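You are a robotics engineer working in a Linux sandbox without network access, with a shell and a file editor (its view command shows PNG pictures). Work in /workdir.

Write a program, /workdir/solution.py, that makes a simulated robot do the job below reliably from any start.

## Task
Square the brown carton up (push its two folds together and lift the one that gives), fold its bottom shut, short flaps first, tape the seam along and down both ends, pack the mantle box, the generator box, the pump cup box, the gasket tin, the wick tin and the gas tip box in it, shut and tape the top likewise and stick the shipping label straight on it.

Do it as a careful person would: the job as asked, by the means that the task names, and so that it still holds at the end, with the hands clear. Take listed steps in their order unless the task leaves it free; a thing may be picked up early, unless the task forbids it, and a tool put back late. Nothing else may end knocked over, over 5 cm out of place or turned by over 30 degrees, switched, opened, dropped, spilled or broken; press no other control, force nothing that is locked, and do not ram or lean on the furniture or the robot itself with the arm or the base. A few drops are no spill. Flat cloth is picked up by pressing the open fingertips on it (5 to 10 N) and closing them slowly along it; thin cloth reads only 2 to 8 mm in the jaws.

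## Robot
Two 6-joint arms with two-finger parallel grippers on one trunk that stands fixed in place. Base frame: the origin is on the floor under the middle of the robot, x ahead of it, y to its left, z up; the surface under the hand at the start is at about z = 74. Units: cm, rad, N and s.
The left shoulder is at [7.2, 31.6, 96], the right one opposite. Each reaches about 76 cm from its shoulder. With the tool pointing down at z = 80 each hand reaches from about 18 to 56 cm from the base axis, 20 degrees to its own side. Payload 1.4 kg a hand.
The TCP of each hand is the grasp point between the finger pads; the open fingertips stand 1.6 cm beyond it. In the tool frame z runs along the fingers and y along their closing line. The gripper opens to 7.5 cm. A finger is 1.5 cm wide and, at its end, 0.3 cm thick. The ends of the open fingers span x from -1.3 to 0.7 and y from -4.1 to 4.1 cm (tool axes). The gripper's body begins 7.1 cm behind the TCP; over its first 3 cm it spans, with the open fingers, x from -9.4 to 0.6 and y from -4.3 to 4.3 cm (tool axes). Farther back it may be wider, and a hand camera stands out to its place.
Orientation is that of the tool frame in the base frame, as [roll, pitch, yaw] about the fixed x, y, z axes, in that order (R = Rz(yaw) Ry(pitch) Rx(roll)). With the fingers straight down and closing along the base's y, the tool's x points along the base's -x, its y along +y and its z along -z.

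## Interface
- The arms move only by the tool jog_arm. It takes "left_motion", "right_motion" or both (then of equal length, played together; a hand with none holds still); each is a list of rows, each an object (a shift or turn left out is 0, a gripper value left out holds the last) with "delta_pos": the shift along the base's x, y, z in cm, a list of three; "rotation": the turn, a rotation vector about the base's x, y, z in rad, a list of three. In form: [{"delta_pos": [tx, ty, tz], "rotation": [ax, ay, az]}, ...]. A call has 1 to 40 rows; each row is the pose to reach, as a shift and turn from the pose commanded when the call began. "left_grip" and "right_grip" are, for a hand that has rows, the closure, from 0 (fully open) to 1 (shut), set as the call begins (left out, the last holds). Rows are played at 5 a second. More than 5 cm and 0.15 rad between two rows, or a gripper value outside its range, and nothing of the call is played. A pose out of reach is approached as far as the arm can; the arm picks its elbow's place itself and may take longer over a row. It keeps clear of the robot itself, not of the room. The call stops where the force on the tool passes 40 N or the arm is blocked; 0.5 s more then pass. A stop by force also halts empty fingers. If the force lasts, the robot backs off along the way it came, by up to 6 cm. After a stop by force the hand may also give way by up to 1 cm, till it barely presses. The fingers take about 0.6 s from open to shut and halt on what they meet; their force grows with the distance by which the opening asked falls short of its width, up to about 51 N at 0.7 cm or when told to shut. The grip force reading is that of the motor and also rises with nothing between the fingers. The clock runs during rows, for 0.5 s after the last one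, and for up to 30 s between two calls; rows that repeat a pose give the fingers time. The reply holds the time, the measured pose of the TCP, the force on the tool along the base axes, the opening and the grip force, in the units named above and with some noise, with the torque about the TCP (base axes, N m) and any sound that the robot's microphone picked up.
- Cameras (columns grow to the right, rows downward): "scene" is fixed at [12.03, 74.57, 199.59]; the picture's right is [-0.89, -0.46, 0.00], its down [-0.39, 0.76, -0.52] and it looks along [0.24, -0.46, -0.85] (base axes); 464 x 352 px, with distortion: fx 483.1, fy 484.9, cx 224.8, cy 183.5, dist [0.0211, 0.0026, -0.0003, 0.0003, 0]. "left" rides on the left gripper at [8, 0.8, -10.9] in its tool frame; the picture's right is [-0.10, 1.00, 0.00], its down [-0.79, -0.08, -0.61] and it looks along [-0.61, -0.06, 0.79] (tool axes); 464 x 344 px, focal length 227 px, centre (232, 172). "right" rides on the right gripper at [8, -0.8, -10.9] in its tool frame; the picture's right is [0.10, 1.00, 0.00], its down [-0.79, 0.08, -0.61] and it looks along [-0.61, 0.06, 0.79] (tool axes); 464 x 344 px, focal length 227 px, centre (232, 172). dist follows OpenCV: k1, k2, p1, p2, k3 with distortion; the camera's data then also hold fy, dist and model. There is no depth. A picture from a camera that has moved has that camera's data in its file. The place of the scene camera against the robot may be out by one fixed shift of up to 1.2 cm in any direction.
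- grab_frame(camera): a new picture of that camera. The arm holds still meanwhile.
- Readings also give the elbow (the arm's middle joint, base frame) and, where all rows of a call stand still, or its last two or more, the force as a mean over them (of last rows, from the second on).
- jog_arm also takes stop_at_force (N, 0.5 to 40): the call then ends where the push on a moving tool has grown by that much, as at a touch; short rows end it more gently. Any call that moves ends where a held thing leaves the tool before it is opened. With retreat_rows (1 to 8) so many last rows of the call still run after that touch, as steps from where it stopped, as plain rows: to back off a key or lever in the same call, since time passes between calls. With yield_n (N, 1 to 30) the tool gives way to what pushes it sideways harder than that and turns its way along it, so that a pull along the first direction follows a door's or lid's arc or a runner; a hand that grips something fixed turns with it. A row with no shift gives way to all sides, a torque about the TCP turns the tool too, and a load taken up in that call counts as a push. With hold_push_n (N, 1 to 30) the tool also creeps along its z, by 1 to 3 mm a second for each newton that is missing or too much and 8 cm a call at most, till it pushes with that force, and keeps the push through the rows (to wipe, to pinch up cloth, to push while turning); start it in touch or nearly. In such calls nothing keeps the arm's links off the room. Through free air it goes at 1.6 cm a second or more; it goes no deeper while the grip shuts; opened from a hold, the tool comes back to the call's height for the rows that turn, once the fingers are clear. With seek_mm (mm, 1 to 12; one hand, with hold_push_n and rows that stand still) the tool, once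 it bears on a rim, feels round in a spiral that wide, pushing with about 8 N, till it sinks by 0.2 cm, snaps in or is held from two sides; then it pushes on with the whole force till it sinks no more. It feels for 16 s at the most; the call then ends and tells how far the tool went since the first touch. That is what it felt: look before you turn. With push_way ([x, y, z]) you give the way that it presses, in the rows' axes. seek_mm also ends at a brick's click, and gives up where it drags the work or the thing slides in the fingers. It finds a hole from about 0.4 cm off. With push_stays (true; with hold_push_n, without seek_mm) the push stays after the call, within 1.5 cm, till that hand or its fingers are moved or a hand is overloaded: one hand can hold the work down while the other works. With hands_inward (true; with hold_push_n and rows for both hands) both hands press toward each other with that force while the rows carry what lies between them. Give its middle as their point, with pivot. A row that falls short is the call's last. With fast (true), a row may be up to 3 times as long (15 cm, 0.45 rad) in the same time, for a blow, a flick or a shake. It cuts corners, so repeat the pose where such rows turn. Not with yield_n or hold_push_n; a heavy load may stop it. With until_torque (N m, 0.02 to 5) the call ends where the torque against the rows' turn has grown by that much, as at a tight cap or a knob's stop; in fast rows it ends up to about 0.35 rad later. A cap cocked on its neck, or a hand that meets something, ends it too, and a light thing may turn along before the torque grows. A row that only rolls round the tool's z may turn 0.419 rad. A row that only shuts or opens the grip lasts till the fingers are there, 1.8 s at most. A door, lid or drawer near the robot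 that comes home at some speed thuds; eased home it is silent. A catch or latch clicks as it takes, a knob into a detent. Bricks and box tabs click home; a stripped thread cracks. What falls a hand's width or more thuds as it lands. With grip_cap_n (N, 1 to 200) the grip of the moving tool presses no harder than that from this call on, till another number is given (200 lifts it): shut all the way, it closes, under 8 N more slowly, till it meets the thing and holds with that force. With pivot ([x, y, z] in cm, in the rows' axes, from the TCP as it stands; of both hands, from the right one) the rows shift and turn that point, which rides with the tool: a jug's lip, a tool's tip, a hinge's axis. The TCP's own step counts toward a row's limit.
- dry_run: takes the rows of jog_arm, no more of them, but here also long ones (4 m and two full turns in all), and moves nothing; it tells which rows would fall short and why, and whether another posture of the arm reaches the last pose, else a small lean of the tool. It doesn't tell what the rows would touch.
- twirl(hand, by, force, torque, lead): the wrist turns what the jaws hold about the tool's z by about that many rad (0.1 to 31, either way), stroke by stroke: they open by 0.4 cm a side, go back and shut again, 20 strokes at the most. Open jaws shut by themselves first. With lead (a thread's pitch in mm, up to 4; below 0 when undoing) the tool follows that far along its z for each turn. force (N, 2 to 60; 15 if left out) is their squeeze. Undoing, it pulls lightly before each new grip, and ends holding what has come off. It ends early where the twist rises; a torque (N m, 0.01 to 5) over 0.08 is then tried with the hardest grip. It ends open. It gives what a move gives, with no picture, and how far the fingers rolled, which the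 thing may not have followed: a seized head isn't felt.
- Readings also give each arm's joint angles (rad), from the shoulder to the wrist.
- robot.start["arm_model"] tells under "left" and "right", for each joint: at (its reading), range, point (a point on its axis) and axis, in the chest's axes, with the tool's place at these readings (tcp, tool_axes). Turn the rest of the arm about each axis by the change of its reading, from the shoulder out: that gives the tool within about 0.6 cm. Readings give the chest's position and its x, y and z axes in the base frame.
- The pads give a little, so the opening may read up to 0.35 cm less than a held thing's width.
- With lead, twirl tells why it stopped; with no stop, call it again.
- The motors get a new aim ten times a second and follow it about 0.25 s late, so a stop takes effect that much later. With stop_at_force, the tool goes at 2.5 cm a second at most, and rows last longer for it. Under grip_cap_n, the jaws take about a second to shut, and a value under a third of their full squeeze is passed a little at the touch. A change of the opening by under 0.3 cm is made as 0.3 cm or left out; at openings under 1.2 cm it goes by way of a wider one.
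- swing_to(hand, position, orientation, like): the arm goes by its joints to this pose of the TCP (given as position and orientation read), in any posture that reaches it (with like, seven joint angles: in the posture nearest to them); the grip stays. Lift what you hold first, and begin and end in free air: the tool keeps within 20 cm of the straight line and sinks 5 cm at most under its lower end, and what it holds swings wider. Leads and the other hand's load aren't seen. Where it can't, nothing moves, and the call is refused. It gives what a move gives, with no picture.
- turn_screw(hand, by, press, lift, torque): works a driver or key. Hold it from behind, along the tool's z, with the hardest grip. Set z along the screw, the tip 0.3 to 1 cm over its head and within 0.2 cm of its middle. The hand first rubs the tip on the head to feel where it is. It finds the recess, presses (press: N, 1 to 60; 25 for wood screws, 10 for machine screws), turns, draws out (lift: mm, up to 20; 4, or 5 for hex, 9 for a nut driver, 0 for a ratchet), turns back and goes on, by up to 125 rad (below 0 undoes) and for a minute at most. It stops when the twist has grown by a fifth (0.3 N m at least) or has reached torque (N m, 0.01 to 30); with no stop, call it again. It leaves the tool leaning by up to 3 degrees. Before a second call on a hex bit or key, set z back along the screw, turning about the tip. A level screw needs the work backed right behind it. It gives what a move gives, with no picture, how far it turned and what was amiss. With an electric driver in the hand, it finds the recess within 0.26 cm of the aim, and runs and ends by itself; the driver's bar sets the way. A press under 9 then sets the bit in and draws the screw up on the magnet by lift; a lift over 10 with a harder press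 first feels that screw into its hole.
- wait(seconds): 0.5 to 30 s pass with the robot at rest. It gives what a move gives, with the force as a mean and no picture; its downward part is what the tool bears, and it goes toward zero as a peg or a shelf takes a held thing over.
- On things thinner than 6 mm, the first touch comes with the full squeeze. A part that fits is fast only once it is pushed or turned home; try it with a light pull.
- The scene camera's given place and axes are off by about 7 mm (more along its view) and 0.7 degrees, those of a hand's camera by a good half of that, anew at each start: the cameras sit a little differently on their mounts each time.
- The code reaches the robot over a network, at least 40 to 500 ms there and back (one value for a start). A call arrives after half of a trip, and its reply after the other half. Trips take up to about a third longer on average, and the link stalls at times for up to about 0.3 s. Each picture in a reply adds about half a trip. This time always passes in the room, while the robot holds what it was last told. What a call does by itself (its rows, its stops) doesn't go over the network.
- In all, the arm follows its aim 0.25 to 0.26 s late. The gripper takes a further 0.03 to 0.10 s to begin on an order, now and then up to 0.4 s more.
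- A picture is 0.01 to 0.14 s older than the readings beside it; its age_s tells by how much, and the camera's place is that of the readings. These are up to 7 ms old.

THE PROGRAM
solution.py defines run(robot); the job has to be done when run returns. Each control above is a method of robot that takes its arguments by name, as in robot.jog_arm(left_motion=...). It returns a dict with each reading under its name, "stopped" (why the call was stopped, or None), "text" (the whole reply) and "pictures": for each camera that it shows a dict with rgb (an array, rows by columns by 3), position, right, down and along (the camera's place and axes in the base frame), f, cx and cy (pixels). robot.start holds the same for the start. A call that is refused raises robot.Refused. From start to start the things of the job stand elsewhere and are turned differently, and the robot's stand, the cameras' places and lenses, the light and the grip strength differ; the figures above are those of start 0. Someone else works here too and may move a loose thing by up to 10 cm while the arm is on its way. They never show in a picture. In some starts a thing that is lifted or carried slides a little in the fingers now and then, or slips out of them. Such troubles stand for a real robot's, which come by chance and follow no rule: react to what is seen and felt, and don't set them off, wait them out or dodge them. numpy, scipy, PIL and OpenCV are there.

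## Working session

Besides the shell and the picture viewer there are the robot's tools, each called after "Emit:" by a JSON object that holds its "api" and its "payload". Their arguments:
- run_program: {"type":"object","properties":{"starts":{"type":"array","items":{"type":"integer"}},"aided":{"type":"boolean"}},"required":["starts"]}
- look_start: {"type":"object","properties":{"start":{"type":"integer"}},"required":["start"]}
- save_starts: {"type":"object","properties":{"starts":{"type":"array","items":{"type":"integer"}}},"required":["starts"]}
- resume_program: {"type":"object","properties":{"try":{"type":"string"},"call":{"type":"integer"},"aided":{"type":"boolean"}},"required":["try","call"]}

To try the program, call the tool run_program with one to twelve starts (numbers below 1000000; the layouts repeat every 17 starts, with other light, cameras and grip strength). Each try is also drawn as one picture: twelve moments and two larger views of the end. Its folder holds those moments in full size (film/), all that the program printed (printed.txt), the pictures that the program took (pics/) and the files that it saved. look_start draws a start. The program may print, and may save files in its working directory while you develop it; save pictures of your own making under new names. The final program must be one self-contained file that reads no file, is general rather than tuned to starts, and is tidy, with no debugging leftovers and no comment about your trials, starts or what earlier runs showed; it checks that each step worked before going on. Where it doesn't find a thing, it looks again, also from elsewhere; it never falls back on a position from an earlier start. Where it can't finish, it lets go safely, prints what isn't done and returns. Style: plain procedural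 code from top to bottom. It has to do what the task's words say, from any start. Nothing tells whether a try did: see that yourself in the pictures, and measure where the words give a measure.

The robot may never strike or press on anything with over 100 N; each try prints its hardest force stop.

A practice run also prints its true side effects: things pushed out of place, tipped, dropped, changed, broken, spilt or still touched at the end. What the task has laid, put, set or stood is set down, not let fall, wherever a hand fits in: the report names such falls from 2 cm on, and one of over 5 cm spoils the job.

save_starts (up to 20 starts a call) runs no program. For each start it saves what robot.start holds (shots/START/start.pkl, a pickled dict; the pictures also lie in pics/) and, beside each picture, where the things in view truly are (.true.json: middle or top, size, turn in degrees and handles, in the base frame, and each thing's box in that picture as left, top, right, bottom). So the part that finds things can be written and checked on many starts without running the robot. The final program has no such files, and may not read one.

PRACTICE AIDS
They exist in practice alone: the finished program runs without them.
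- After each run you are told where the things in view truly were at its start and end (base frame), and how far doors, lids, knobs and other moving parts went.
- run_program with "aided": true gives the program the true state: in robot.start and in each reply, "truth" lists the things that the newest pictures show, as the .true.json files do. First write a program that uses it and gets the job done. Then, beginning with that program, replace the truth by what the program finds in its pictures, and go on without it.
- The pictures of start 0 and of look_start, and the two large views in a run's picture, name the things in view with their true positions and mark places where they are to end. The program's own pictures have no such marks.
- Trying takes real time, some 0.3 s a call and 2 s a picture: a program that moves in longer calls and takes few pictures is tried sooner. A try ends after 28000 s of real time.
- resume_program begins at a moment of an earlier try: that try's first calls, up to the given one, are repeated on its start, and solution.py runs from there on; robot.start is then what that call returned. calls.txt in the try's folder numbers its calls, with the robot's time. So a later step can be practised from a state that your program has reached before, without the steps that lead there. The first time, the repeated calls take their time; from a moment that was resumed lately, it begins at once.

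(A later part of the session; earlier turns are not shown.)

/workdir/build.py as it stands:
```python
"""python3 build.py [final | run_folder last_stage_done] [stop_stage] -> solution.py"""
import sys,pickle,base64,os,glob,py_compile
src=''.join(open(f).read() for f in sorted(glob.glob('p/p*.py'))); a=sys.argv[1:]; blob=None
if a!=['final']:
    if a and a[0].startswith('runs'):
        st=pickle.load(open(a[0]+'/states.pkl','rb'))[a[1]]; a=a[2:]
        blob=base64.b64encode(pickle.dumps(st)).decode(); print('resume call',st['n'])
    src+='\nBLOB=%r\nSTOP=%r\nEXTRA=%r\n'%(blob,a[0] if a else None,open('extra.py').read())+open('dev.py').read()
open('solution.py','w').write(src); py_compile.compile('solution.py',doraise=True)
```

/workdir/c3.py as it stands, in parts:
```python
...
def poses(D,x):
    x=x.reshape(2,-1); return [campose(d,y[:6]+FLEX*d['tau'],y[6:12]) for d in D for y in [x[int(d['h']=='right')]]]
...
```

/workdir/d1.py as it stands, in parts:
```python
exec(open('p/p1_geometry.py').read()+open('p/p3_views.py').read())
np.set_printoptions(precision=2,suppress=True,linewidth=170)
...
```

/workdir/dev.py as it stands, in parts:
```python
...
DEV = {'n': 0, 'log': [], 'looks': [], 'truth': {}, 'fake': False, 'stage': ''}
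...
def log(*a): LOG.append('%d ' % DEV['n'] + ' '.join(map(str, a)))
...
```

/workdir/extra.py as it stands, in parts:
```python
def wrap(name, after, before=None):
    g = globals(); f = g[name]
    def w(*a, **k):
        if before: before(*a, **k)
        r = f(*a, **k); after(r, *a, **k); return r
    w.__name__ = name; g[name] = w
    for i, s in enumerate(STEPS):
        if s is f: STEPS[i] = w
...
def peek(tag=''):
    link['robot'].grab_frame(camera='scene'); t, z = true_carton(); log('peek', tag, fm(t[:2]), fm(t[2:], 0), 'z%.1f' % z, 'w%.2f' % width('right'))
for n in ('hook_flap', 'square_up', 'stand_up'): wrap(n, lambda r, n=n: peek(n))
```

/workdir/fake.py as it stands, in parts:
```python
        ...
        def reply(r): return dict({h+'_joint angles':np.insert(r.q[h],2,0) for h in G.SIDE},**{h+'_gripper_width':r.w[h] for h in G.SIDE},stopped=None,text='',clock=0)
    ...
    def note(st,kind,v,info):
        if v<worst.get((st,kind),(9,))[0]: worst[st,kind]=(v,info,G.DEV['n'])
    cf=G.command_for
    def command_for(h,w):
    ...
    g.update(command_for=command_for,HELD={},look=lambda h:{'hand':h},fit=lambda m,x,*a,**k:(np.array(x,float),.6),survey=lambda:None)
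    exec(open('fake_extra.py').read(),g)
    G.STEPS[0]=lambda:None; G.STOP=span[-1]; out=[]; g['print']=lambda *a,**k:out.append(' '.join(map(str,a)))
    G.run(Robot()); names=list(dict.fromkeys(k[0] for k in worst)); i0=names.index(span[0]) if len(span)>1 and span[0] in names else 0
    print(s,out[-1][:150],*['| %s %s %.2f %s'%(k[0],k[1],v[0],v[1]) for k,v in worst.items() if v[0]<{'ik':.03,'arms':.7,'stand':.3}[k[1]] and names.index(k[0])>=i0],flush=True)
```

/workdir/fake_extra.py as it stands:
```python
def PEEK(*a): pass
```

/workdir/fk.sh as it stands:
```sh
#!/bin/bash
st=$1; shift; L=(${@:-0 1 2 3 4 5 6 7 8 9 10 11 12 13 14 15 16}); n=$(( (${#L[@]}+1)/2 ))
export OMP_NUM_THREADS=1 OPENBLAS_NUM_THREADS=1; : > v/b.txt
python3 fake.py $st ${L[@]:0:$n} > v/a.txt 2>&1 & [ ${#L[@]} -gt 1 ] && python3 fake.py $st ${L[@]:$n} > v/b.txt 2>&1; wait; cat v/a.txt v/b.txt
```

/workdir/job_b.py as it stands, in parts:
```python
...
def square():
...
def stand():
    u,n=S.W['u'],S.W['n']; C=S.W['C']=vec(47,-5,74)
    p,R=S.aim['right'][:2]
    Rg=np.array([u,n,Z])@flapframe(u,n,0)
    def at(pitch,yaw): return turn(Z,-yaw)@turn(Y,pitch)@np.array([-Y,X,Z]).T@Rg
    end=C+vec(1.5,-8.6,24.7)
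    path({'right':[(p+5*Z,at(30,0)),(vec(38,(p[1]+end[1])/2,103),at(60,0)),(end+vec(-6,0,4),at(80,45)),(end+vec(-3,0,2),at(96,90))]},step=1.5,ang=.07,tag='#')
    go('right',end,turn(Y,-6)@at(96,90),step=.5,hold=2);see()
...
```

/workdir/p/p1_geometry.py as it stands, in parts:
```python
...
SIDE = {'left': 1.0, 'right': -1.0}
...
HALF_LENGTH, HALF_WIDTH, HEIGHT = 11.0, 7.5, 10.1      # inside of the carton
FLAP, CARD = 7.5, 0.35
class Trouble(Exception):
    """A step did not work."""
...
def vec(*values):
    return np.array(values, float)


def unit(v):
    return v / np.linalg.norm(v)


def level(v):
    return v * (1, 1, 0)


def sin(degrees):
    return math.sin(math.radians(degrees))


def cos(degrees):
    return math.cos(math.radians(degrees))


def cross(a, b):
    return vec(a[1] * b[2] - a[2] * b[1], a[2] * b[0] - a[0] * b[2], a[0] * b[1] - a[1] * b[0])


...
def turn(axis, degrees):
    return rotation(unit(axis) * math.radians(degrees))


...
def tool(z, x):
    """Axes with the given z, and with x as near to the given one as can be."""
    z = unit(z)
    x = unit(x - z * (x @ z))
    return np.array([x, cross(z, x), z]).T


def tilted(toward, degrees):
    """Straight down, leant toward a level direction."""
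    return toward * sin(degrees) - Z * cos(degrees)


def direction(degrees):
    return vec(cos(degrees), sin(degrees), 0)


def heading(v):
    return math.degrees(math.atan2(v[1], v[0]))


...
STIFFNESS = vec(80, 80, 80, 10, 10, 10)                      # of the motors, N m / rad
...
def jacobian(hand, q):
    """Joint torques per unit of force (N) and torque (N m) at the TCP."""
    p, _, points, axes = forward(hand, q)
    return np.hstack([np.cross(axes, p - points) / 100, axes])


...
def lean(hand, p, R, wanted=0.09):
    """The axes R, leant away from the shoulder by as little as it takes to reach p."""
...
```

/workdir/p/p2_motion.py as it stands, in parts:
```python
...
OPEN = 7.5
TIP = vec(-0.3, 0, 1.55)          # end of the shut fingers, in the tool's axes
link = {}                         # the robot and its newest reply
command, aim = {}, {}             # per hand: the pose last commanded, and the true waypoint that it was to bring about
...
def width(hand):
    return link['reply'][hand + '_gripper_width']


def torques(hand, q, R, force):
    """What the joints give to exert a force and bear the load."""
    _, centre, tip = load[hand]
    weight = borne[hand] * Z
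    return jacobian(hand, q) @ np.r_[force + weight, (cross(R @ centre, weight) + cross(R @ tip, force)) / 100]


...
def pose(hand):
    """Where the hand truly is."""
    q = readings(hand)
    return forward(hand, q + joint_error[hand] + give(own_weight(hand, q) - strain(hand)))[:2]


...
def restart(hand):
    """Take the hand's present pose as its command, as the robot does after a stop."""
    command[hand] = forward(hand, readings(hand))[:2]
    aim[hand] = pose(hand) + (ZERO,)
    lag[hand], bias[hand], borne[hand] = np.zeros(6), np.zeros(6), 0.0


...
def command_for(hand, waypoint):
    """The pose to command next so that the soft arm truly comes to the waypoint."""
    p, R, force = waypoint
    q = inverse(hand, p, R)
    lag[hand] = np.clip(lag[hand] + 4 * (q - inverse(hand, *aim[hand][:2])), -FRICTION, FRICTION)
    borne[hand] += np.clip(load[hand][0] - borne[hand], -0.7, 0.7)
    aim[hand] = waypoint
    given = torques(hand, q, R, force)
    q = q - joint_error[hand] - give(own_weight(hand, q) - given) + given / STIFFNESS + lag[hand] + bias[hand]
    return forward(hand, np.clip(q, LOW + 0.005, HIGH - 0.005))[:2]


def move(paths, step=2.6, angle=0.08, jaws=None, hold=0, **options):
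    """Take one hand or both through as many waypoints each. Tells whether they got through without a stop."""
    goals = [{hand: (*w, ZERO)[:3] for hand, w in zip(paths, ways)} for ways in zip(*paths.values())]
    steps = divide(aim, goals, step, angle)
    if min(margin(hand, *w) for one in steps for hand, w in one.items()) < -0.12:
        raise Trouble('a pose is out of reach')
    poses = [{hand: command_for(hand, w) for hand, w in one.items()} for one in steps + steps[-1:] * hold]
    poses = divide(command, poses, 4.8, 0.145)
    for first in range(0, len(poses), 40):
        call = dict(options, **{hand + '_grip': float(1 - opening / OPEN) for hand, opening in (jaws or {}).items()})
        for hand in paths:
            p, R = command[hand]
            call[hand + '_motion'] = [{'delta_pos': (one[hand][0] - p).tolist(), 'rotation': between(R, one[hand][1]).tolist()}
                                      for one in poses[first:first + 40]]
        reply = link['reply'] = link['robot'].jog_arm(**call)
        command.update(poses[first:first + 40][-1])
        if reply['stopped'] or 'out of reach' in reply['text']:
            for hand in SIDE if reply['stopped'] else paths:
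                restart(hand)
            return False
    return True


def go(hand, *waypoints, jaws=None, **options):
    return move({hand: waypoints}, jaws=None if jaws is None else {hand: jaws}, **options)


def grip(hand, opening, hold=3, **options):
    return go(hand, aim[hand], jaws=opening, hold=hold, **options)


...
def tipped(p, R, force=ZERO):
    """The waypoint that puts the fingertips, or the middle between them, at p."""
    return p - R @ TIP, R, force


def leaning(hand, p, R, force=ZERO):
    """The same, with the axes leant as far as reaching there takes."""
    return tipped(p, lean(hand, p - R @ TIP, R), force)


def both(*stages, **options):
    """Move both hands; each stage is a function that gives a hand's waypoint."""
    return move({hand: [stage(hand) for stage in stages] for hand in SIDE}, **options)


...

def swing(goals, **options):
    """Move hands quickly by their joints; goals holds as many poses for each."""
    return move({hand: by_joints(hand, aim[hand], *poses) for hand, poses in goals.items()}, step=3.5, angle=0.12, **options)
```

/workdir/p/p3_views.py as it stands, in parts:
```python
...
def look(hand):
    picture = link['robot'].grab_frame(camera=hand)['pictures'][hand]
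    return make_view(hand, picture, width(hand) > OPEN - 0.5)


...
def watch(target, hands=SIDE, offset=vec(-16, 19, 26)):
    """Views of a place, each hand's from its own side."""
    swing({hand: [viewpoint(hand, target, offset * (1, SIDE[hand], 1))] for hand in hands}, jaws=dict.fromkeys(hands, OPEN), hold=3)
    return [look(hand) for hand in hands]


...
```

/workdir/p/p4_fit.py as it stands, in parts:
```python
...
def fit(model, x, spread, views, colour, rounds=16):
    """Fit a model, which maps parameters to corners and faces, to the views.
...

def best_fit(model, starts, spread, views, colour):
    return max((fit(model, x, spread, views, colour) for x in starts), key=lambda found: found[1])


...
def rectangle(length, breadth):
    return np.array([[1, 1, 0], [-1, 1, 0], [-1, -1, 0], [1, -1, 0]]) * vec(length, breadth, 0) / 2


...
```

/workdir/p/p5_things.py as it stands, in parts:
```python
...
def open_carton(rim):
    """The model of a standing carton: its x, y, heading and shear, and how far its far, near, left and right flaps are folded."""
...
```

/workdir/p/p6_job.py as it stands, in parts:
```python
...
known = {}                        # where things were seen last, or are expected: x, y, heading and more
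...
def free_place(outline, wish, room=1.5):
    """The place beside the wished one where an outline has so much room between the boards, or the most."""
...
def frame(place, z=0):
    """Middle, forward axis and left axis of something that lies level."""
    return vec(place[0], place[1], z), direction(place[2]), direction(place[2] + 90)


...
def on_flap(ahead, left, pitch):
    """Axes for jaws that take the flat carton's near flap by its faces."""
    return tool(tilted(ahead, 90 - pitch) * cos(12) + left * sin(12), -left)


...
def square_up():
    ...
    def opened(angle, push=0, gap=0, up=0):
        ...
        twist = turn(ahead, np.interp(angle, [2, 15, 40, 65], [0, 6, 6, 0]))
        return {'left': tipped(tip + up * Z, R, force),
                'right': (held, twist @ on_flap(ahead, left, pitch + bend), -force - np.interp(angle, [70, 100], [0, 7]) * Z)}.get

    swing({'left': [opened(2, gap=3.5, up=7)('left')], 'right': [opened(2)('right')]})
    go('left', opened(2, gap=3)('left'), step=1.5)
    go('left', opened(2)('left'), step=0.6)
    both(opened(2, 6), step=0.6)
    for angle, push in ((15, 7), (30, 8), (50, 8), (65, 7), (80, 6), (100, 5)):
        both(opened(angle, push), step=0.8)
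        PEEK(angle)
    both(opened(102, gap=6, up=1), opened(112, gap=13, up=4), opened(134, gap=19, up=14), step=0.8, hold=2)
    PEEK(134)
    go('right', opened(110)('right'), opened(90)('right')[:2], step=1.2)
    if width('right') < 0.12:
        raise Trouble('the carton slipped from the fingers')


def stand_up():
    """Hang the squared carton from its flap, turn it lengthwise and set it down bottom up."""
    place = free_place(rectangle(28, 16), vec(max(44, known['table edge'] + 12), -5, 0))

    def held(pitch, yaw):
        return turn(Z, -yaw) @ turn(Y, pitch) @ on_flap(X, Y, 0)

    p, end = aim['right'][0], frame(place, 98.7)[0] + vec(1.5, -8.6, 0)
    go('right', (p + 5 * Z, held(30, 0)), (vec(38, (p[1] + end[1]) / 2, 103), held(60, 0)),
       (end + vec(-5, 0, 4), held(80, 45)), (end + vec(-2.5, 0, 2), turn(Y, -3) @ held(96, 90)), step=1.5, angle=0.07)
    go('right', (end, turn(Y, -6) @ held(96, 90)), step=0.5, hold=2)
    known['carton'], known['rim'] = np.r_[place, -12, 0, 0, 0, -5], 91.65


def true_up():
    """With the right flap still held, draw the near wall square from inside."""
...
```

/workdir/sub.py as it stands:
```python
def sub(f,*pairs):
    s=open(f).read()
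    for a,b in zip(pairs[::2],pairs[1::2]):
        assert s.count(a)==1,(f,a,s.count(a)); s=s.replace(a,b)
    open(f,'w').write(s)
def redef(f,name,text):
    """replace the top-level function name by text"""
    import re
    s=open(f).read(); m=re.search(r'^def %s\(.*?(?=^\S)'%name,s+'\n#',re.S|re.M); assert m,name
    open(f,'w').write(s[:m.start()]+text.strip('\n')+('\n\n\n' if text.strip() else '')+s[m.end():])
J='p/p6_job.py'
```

```bash
cd /workdir
python3 - <<'E'
from sub import *
import os
sub('p/p2_motion.py',"""    given = torques(hand, q, R, force)
""","""    given = torques(hand, q, R, force)
    given *= MOST_LAG / max(MOST_LAG, 100 * np.linalg.norm(jacobian(hand, q)[:, :3].T @ (given / STIFFNESS)))
""","""TIP = vec(""","""MOST_LAG = 7.0                    # farther behind its command than this, an arm soon counts as blocked
TIP = vec(""","""        if reply['stopped'] or 'out of reach' in reply['text']:
            for hand in SIDE if reply['stopped'] else paths:
                restart(hand)
            return False
    return True
""","""        if reply['stopped']:
            for hand in SIDE:
                restart(hand)
            return False
        if 'row %d:' % len(poses[first:first + 40]) in reply['text']:
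            for hand in paths:
                if hand + ' hand out of reach' in reply['text']:
                    restart(hand)
            return False
    return True
""")
sub('p/p3_views.py',"""    return [look(hand) for hand in hands]
""","""    for hand in hands:
        if np.linalg.norm(pose(hand)[0] - aim[hand][0]) > 1:
            restart(hand)
    return [look(hand) for hand in hands]
""")
s=open(J).read()
s=s[:s.index('def stand_up')]
s=s.replace("""    for angle, push in ((15, 7), (30, 8), (50, 8), (65, 7), (80, 6), (100, 5)):
        both(opened(angle, push), step=0.8)
        PEEK(angle)
    both(opened(102, gap=6, up=1), opened(112, gap=13, up=4), opened(134, gap=19, up=14), step=0.8, hold=2)
    PEEK(134)
""","""    both(*[opened(angle, push) for angle, push in ((15, 7), (30, 8), (50, 8), (65, 7), (80, 6), (100, 4))], step=0.7, hold=2)
    both(opened(100, gap=5, up=4), opened(110, gap=12, up=10), opened(128, gap=17, up=18), step=1, hold=2)
""")
s+='''def stand_up():
    """Hang the squared carton from its flap, turn it lengthwise and set it down bottom up."""
    def held(pitch, yaw):
        return turn(Z, -yaw) @ turn(Y, pitch) @ on_flap(X, Y, 0)

    known['carton'], known['rim'] = np.r_[folding_place(), 0, 0, 0, 0, -5], BOTTOM_UP
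    middle, ahead, left = frame(known['carton'], 99.2)
    p, end, R = aim['right'][0], middle + ahead - 8.4 * left, held(96, 90 - known['carton'][2])
    go('right', (p + 7 * Z, held(25, 0)), (vec(39, p[1], 106), held(60, 0)), (vec(35, p[1] - 2, 106), held(82, 30)),
       (vec(38, end[1], 105), R), (end + 3 * Z, lean('right', end + 3 * Z, R, 0.04)), step=1.5, angle=0.07)
    go('right', (end, R), step=0.5, hold=2)
    grip('right', 3)
    go('right', (end + vec(-3, 0, 6), turn(Y, -10) @ R))
    see_carton((2, 2, 4, 10, 4, 4, 4, 6))
'''
open(J,'w').write(s)
open('p/p7_fold.py','w').write('''

# ---------------------------------------------------------------- folding the flaps

FAR, NEAR, LEFT, RIGHT = range(4)
BOTTOM_UP, UPRIGHT = 91.65, 84.3          # height of the upper creases


def see_carton(spread=(1.2, 1.2, 4, 1, 6, 6, 6, 6), hands=SIDE, otherwise=None):
    """Look where the standing carton is and how its flaps stand. It may also be as given otherwise."""
    model, starts = open_carton(known['rim']), [known['carton']] + ([] if otherwise is None else [otherwise])
    views = []
    for offset in (vec(-16, 19, 26), vec(-20, 10, 32), vec(-6, 24, 28)):
        views += watch(frame(known['carton'], known['rim'])[0], hands, offset)
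        place, score = best_fit(model, starts, spread, views, 'tan', 24)
        if score < 0.17:
            shifts = [np.r_[x, y, np.zeros(6)] for x in (-7, 0, 7) for y in (-7, 0, 7)]
            place = best_fit(model, [starts[0] + shift for shift in shifts], np.maximum(spread, (3, 3, 10, 0, 0, 0, 0, 0)), views, 'tan', 24)[0]
            place, score = fit(model, place, spread, views, 'tan', 24)
        if score > 0.17:
            known['carton'] = place
            return place
    raise Trouble('the carton is not to be seen')


def taping_place():
    return free_place(rectangle(25, 17), vec(41.5, -6, 6), 1)


def folding_place():
    """Like the place for taping, but with the near wall on the table."""
    return free_place(rectangle(25, 17), vec(max(41.5, known['table edge'] + 11.5), -6, 6), 1)


def off_place(place):
    """Whether the carton stands too far from a place."""
    return (np.abs(known['carton'][:3] - place) > (1.8, 2, 6)).any()


def hinge(side, place=None):
    """The middle of a flap's crease, and the outward normal of the wall under it."""
    place = known['carton'] if place is None else place
    middle, ahead, left = frame(place, known['rim'])
    across, sign = direction(place[2] + 90 + place[3]), 1 if side in (FAR, LEFT) else -1
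    if side in (FAR, NEAR):
        return middle + sign * (HALF_LENGTH + CARD / 2) * ahead - CARD * Z, sign * cross(across, Z)
    return middle + sign * (HALF_WIDTH + CARD / 2) * across, sign * left


def on_arc(side, angle, radius, off=0):
    """A point on a flap that is folded by the angle, or so far off its outer face."""
    crease, out = hinge(side)
    return crease + radius * (Z * cos(angle) - out * sin(angle)) + off * (out * cos(angle) + Z * sin(angle))


def lead(sides, places):
    """Take the carton by upright flaps, one for each hand, and lead it through the places."""
    def edge(hand, place, up=0):
        crease, out = hinge(sides[hand], place)
        along = cross(out, Z) * (1 if sides[hand] == LEFT else -1)
        back = 3 if sides[hand] == NEAR else 0
        return crease + (6.4 + up) * Z - (back + 0.5 * up) * along, tool(tilted(along, 20 + 3 * back), -along)

    start = known['carton']
    swing({hand: [edge(hand, start, 6)] for hand in sides}, jaws=dict.fromkeys(sides, 5))
    move({hand: [edge(hand, start)] for hand in sides}, step=0.8)
    move({hand: [edge(hand, start)] for hand in sides}, jaws=dict.fromkeys(sides, 0), hold=4, grip_cap_n=200)
    if all(width(hand) > 0.12 for hand in sides):
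        move({hand: [edge(hand, place, 0.3) for place in places] for hand in sides}, step=0.7, angle=0.04, hold=2)
        known['carton'] = np.r_[places[-1], start[4:]]
    move({hand: [edge(hand, known['carton'])] for hand in sides}, jaws=dict.fromkeys(sides, 3), hold=3)
    move({hand: [edge(hand, known['carton'], 6)] for hand in sides})
    see_carton((1.2, 1.2, 4, 2 * len(sides) - 1, 4, 4, 5, 5), otherwise=start)


def carry_to(place):
    lead({'left': LEFT} if known['carton'][1] + place[1] > -4 else {'right': RIGHT}, [np.r_[place, known['carton'][3]]])


def true_up():
    """Work the walls to and fro till they stay square."""
    for _ in range(4):
        if abs(known['carton'][3]) < 4:
            return
        past = -13 * np.sign(known['carton'][3])
        lead({'left': NEAR, 'right': RIGHT}, [np.r_[folding_place(), shear] for shear in (past, 0)])
    raise Trouble('the carton does not stay square')


def brace(hand, side, gap=0, up=0, force=0, place=None):
    """Fingertips against a wall, just under its crease."""
    crease, out = hinge(side, place)
    own = direction(heading(out) + 90) * np.sign(direction(heading(out) + 90)[1]) * SIDE[hand]
    if side == FAR:
        R, p = tool(0.25 * out - 0.75 * own - Z, own), crease + (0.9 + gap) * out + (up - 3) * Z
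    elif side == NEAR:
        R, p = tool(-1.1 * out - 0.2 * own - Z, own), crease + (0.4 + gap) * out + (up - 1) * Z
    else:
        R, p = tool(-(1.5 if known['rim'] == BOTTOM_UP else 1.2) * out - Z, -Z), crease + (0.4 + gap) * out + (up - 1) * Z
    return leaning(hand, p, R, -force * out)


def fold_far_flap():
    """The right hand bears on the flap's edge and then on its face, while the left backs the near wall."""
    _, ahead, left = frame(known['carton'])

    def finger(angle, up=0, share=1):
        z = unit(0.37 * left + np.interp(angle, [0, 40, 90], [0.95, 0.9, 0.25]) * ahead - Z)
        R, force = tool(z, -left), -share * np.interp(angle, [0, 10, 30, 60, 90, 110], [7, 8, 6, 5, 6, 8]) * Z
        if angle <= 40:
            return on_arc(FAR, angle, FLAP) + z + 0.4 * R[:, 1] * np.sign(R[2, 1]) + up * Z, R, force
        return tipped(on_arc(FAR, angle, 5, 0.4) + up * Z, R, force)

    swing({'left': [brace('left', NEAR, 3, 11)], 'right': [finger(0, 5, 0)]}, jaws=dict.fromkeys(SIDE, 0))
    move({'left': [brace('left', NEAR, 2.5), brace('left', NEAR)], 'right': [finger(0, 4, 0), finger(0, 3, 0)]}, step=1.3)
    go('right', finger(0, 0, 0), *[finger(angle) for angle in range(0, 121, 10)], step=0.6, hold=2)
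    move({'right': [finger(100, 0, 0.4), finger(90, 0, 0), finger(80, 4, 0), finger(60, 9, 0)],
          'left': [brace('left', NEAR, gap, up) for gap, up in ((1, 0), (2, 0), (4, 5), (4, 11))]}, step=1.5)


def fold_flap(side):
    """One hand pushes the flap over while the other backs the opposite wall."""
    long = side != NEAR
    hand, other = ('left', 'right') if side == LEFT else ('right', 'left')
    out, opposite = hinge(side)[1], side ^ 1

    def finger(angle, gap=0, share=1.0):
        R = tool(tilted(-out, np.interp(angle, [40, 90, 125], [50, 35, 15])) + 0.35 * long * X, out)
        force = np.interp(angle, [0, 15, 30, 60, 90], [0, 6.5, 6, 2.5, 0]) * out + np.interp(angle, [0, 15, 50, 90, 110], [0, 3, 3.5, 4, 4.5]) * Z
        return tipped(on_arc(side, angle, np.interp(angle, [20, 70], [4.7 if long else 6, 5.2]), 0.5 + gap), R, -share * (1.5 if long else 1) * force)

    def over(p, R, _):
        p = level(p) + (known['rim'] + 11.5) * Z
        return p, lean(hand, p, R)

    strokes = [finger(angle) for angle in np.linspace(0, 102 if long else 90, 13)]
    swing({hand: [over(*finger(0, 4))], other: [brace(other, opposite, 2.5, 11)]}, jaws={hand: 0 if long else 5.2, other: 6 if long else 0})
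    move({hand: [finger(0, 3)], other: [brace(other, opposite, 2.5)]}, step=2)
    move({hand: strokes, other: [brace(other, opposite, force=-0.8 * force @ out) for _, _, force in strokes]}, step=0.6, hold=2)
    move({hand: [finger(75, 0, 0), finger(50, 2, 0), over(*finger(20, 3))],
          other: [brace(other, opposite, gap, up) for gap, up in ((1, 0), (2.5, 2), (2.5, 11))]}, step=1.5)


def crease_flap(side):
    """Pinch a folded short flap against its own wall, so that it springs back no higher than level."""
    crease, out = hinge(side)
    left = frame(known['carton'])[2]

    def jaws(depth, inward, force=0):
        return leaning('right', crease - 3.6 * left - inward * out - depth * Z, tool(-Z - 0.06 * left, -left), -force * Z)

    swing({'right': [jaws(-11, 1.3)]}, jaws={'right': 5.2})
    go('right', jaws(-5, 1.3))
    for depth, inward, opening in ((-1.2, 1.3, 5.2), (-1.2, 1.1, 6.4), (2.4, 1.1, 6.4), (2.4, 1.1, 4.4), (4.9, 1.2, 4.4), (4.9, 0.8, 2)):
        go('right', jaws(depth, inward, 2.5), jaws=opening, step=0.6, hold=2)
    go('right', jaws(2, 1.3), jaws(-3, 1.3), jaws=4.6, step=0.7)
    go('right', jaws(-11, 1.3))


def fold_flaps():
    """Short flaps first. Each step is chosen from how the flaps are seen to stand."""
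    for _ in range(16):
        angles = known['carton'][4:]
        untouched = max(angles[LEFT], angles[RIGHT]) < 20
        wanted = folding_place() if min(angles[FAR], angles[NEAR]) < 79 else taping_place()
        if untouched and off_place(wanted):
            carry_to(wanted)
            continue
        for side, least, expected, work in ((FAR, 40, 70, lambda _: fold_far_flap()), (NEAR, 35, 50, fold_flap),
                                            (NEAR, 79 * untouched, 88, crease_flap), (FAR, 79 * untouched, 88, crease_flap),
                                            (LEFT, 38, 50, fold_flap), (RIGHT, 38, 50, fold_flap)):
            if angles[side] < least:
                work(side)
                before, angles[side] = known['carton'].copy(), expected
                see_carton((1.5, 1.5, 5, 2, *np.where(np.arange(4) == side, 10, 3)), otherwise=before)
                break
        else:
            return
    raise Trouble('the flaps do not fold')
''')
open('p/pz_run.py','w').write('''

STEPS = [survey, lay_out, hook_flap, square_up, stand_up, true_up, fold_flaps]
''')
sub('p/p4_fit.py',"""def best_fit(model, starts, spread, views, colour):
    return max((fit(model, x, spread, views, colour) for""","""def best_fit(model, starts, spread, views, colour, rounds=16):
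    return max((fit(model, x, spread, views, colour, rounds) for""")
open('fake_extra.py','w').write('''def PEEK(*a): pass
_see=see_carton
def see_carton(*a,**k):
    r=_see(*a,**k)
    if DEV['stage']=='stand_up': r[3]=-10
    return r
''')
E
./fk.sh square_up:fold_flaps
```

```text
0 DONE 77 0 | stand_up ik 0.02 r[35 -4 106]j4 | fold_flaps arms -2.38 [33 2 113][33 -11 97]
1 DONE 78 0 | true_up arms 0.31 [35 2 106][41 -15 107] | fold_flaps arms -1.36 [35 1 108][43 -14 109]
2 DONE 77 0 | stand_up ik -0.04 r[35 -4 106]j4 | fold_flaps arms -1.40 [27 -7 102][55 -5 103]
3 DONE 77 0 | stand_up ik 0.00 r[35 -4 106]j4 | true_up arms -0.42 [32 1 108][37 -16 109] | fold_flaps arms -1.78 [32 4 112][33 -11 95]
4 DONE 77 0 | stand_up ik -0.05 r[35 -4 106]j4 | fold_flaps arms -1.27 [30 1 107][38 -14 109]
5 DONE 77 0 | fold_flaps arms -1.52 [33 3 112][32 -11 96]
6 DONE 77 0 | stand_up ik 0.00 r[35 -4 106]j4 | fold_flaps arms -2.47 [33 3 112][32 -12 97]
7 DONE 77 0 | stand_up ik 0.00 r[35 -4 106]j4 | fold_flaps arms -1.62 [32 4 112][32 -11 95]
8 DONE 77 0 | stand_up ik 0.02 r[35 -4 106]j4 | fold_flaps arms -1.34 [32 -0 108][39 -13 110]
9 DONE 77 0 | stand_up ik -0.00 r[35 -4 106]j4 | fold_flaps arms -1.67 [26 -8 102][53 -5 103]
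10 DONE 84 0 | stand_up ik -0.03 r[35 -7 106]j4 | fold_flaps arms -3.99 [29 -7 103][56 -5 103]
11 DONE 77 0 | stand_up ik -0.01 r[35 -4 106]j4 | fold_flaps arms -1.34 [33 3 112][32 -11 96]
12 FAILED stand_up 22 Trouble('a pose is out of reach') move:298 < go:322 < stand_up:950
13 DONE 77 0 | fold_flaps arms -1.63 [34 3 112][34 -10 96]
14 DONE 77 0 | stand_up ik 0.03 r[35 -4 106]j4 | fold_flaps arms -1.36 [33 3 112][33 -11 96]
15 DONE 84 0 | stand_up ik 0.02 r[35 -4 106]j4 | fold_flaps arms -1.43 [35 3 112][34 -11 96]
16 DONE 77 0 | fold_flaps arms -1.29 [33 3 112][33 -10 96]
```

```bash
cd /workdir && python3 - <<'E'
from sub import *
sub('fake.py',"""        if v<worst.get((st,kind),(9,))[0]: worst[st,kind]=(v,info,G.DEV['n'])
""","""        if v>1: return
        f=sys._getframe(); N=[]
        while f.f_code.co_name!='run': N.append(f.f_code.co_name); f=f.f_back
        N=[n for n in N if n not in ('note','jog_arm','move','go','both','grip','command_for','<listcomp>','<dictcomp>','w','<lambda>')]
        st=st,'/'.join(n[:5] if n=='swing' else n for n in N[:1+(N[0]=='swing')][::-1])
        if v<worst.get((st,kind),(9,))[0]: worst[st,kind]=(v,info,G.DEV['n'])
""","""names=list(dict.fromkeys(k[0] for k in worst))""","""names=[f.__name__ for f in G.STEPS]; names=[n+'2'*(n in names[:i]) for i,n in enumerate(names)]""",
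"""%(k[0],k[1],v[0],v[1])""","""%(k[0][1]+'2'*k[0][0].endswith('2'),k[1],v[0],v[1])""","names.index(k[0])>=i0","names.index(k[0][0])>=i0","{'ik':.03,'arms':.7,'stand':.3}","{'ik':.01,'arms':.3,'stand':.2}")
sub('p/p2_motion.py',"def swing(goals","""def parked(hand):
    return vec(32, 28 * SIDE[hand], 103), tool(vec(0.35, -0.2 * SIDE[hand], -1), -X)


def swing(goals""")
F='p/p7_fold.py'
sub(F,"swing({'right': [jaws(-11, 1.3)]}, jaws","swing({'right': [jaws(-11, 1.3)], 'left': [parked('left')]}, jaws",
"swing({hand: [edge(hand, start, 6)] for hand in sides}","swing({hand: [edge(hand, start, 6) if hand in sides else parked(hand)] for hand in SIDE}")
sub(J,"(vec(35, p[1] - 2, 106), held(82, 30))","(vec(35, p[1] - 3, 105), held(78, 35))")
E
./fk.sh square_up:fold_flaps 0 1 3 9 10 12 15
```

```text
0 DONE 77 0 | fold_far_flap/swing arms -1.99 [26 -8 102][54 -4 104] | fold_far_flap arms -1.41 [26 -8 101][54 -4 104] | watch/swing arms -1.06 [33 -0 110][38 -14 111] | fold_flap/swing arms -0.72 [44 -2 109][30 -12 108] | fold_flap arms -0.84 [42 0 94][39 -11 96]
1 DONE 78 0 | fold_far_flap/swing arms -1.36 [35 2 107][45 -14 109] | fold_far_flap arms -0.37 [31 -6 101][58 -4 103] | watch/swing arms -1.36 [35 1 108][43 -14 109]
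3 DONE 77 0 | lead/swing arms 0.21 [32 2 109][36 -16 109] | watch/swing arms -0.42 [32 1 108][37 -16 109] | fold_far_flap/swing arms -1.09 [32 1 108][41 -14 109] | fold_far_flap arms 0.29 [26 -7 101][54 -5 104] | watch/swing arms -1.38 [31 0 108][40 -14 110] | fold_flap/swing arms 0.10 [40 0 108][31 -13 109] | fold_flap arms -0.21 [40 1 93][40 -11 95]
9 DONE 77 0 | fold_far_flap/swing arms -1.67 [26 -8 102][53 -5 103] | fold_far_flap arms -1.08 [26 -8 101][53 -5 103] | watch/swing arms -0.92 [44 -2 108][31 -12 107] | fold_flap/swing arms -0.67 [43 -2 108][29 -12 108] | fold_flap arms -0.23 [41 -0 94][39 -11 96]
10 DONE 84 0 | fold_far_flap/swing arms -3.99 [29 -7 103][56 -5 103] | fold_far_flap arms -3.12 [29 -7 101][56 -5 102] | watch/swing arms -1.41 [35 -0 109][39 -15 109] | fold_flap arms -0.37 [41 1 94][37 -11 95]
12 DONE 77 0 | stand_up ik -0.05 r[35 -1 105]j4 | fold_far_flap/swing arms -1.40 [27 -6 102][54 -3 103] | fold_far_flap arms -0.83 [27 -6 101][54 -3 103] | watch/swing arms -1.04 [45 1 108][32 -10 107] | fold_flap/swing arms -0.42 [44 1 109][30 -10 108] | fold_flap arms 0.20 [42 3 94][39 -9 95]
15 DONE 84 0 | fold_far_flap/swing arms -1.03 [28 -8 102][56 -4 104] | fold_far_flap arms -0.27 [28 -8 101][56 -4 104] | watch/swing arms -1.16 [34 -1 108][41 -13 110] | fold_flap arms 0.21 [41 1 94][39 -10 96]
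```

```bash
cd /workdir && python3 - <<'E'
from sub import *
F='p/p7_fold.py'
redef(F,'fold_far_flap','''
def fold_far_flap():
    """The left hand bears on the flap's edge and then on its face, while the right backs the near wall."""
    _, ahead, left = frame(known['carton'])

    def finger(angle, up=0, share=1):
        z = unit(np.interp(angle, [0, 40, 90], [0.95, 0.9, 0.35]) * ahead - 0.45 * left - Z)
        R, force = tool(z, left), -share * np.interp(angle, [0, 10, 30, 60, 90, 110], [7, 8, 6, 5, 6, 8]) * Z
        if angle <= 40:
            return on_arc(FAR, angle, FLAP) + z + 0.4 * R[:, 1] * np.sign(R[2, 1]) + up * Z, R, force
        return leaning('left', on_arc(FAR, angle, 5, 0.4) + up * Z, R, force)

    swing({'right': [brace('right', NEAR, 3, 11)], 'left': [finger(0, 5, 0)]}, jaws=dict.fromkeys(SIDE, 0))
    move({'right': [brace('right', NEAR, 2.5), brace('right', NEAR)], 'left': [finger(0, 4, 0), finger(0, 3, 0)]}, step=1.3)
    go('left', finger(0, 0, 0), *[finger(angle) for angle in range(0, 121, 10)], step=0.6, hold=2)
    move({'left': [finger(100, 0, 0.4), finger(90, 0, 0), finger(80, 4, 0), finger(60, 9, 0)],
          'right': [brace('right', NEAR, gap, up) for gap, up in ((1, 0), (2, 0), (4, 5), (4, 11))]}, step=1.5)
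''')
sub(F,"    return leaning(hand, p, R, -force * out)","    return leaning(hand, p + 0.4 * up * SIDE[hand] * Y, R, -force * out)",
"(vec(-16, 19, 26), vec(-20, 10, 32), vec(-6, 24, 28))","(vec(-15, 24, 26), vec(-22, 20, 32), vec(-6, 27, 28))",
"""    strokes = [finger(angle) for angle in np.linspace(0, 102 if long else 90, 13)]
""","""    angles = np.linspace(0, 102 if long else 90, 13)
""","""    move({hand: strokes, other: [brace(other, opposite, force=-0.8 * force @ out) for _, _, force in strokes]}, step=0.6, hold=2)
    move({hand: [finger(75, 0, 0), finger(50, 2, 0), over(*finger(20, 3))],
          other: [brace(other, opposite, gap, up) for gap, up in ((1, 0), (2.5, 2), (2.5, 11))]}, step=1.5)
""","""    move({hand: [finger(angle) for angle in angles],
          other: [brace(other, opposite, np.interp(angle, [75, 102], [0, 2]), 0, -0.8 * finger(angle)[2] @ out) for angle in angles]}, step=0.6, hold=2)
    move({hand: [finger(75, 0, 0), finger(50, 2, 0), over(*finger(20, 3))],
          other: [brace(other, opposite, 2.5, up) for up in (0, 2, 11)]}, step=1.5)
""")
sub(J,"held(78, 35)","held(76, 35)")
E
./fk.sh square_up:fold_flaps 0 1 3 9 10 12 15 16
```

```text
0 DONE 77 0 | fold_flap arms -0.84 [42 0 94][39 -11 96]
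1 FAILED fold_flaps 30 Trouble('a pose is out of reach') move:298 < fold_far_flap:1074 < <lambda>:1129 < fold_flaps:1133
3 DONE 77 0 | fold_flap arms -0.21 [40 1 93][40 -11 95]
9 DONE 77 0 | fold_flap arms -0.23 [41 -0 94][39 -11 96]
10 DONE 84 0 | fold_flap arms -0.37 [41 1 94][37 -11 95]
12 DONE 77 0 | stand_up ik -0.03 r[35 -1 105]j4 | fold_flap arms 0.20 [42 3 94][39 -9 95]
15 DONE 84 0 | fold_flap arms 0.21 [41 1 94][39 -10 96]
16 DONE 77 0 | fold_flap arms -0.11 [41 0 94][39 -10 97]
```

```bash
cd /workdir && python3 - <<'E'
from sub import *
F='p/p7_fold.py'
sub(F,"    return free_place(rectangle(25, 17), vec(max(41.5, known['table edge'] + 11.5), -6, 6), 1)","    ahead = max(0, known['table edge'] - 30)\n    return free_place(rectangle(25, 17), vec(41.5 + ahead, -6 + ahead, 6), 1)",
"-0.8 * finger(angle)[2] @ out","-0.6 * finger(angle)[2] @ out")
sub('extra.py',"for n in ('hook_flap', 'square_up', 'stand_up'): wrap(n, lambda r, n=n: peek(n))","for n in ('fold_far_flap', 'fold_flap', 'crease_flap', 'lead'): wrap(n, lambda r, *a: None, lambda *a, n=n: log('>', n, a[0] if a else ''))")
E
./fk.sh square_up:fold_flaps 0 1 2 10 12 13 15; python3 build.py fold_flaps
```

```text
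0 DONE 77 0 | fold_flap arms -0.24 [42 1 94][39 -10 96]
1 DONE 78 0
2 DONE 77 0
10 DONE 84 0 | stand_up ik -0.02 r[47 -11 99]j4
12 DONE 77 0 | stand_up ik -0.03 r[35 -1 105]j4
13 DONE 77 0
15 DONE 84 0
```

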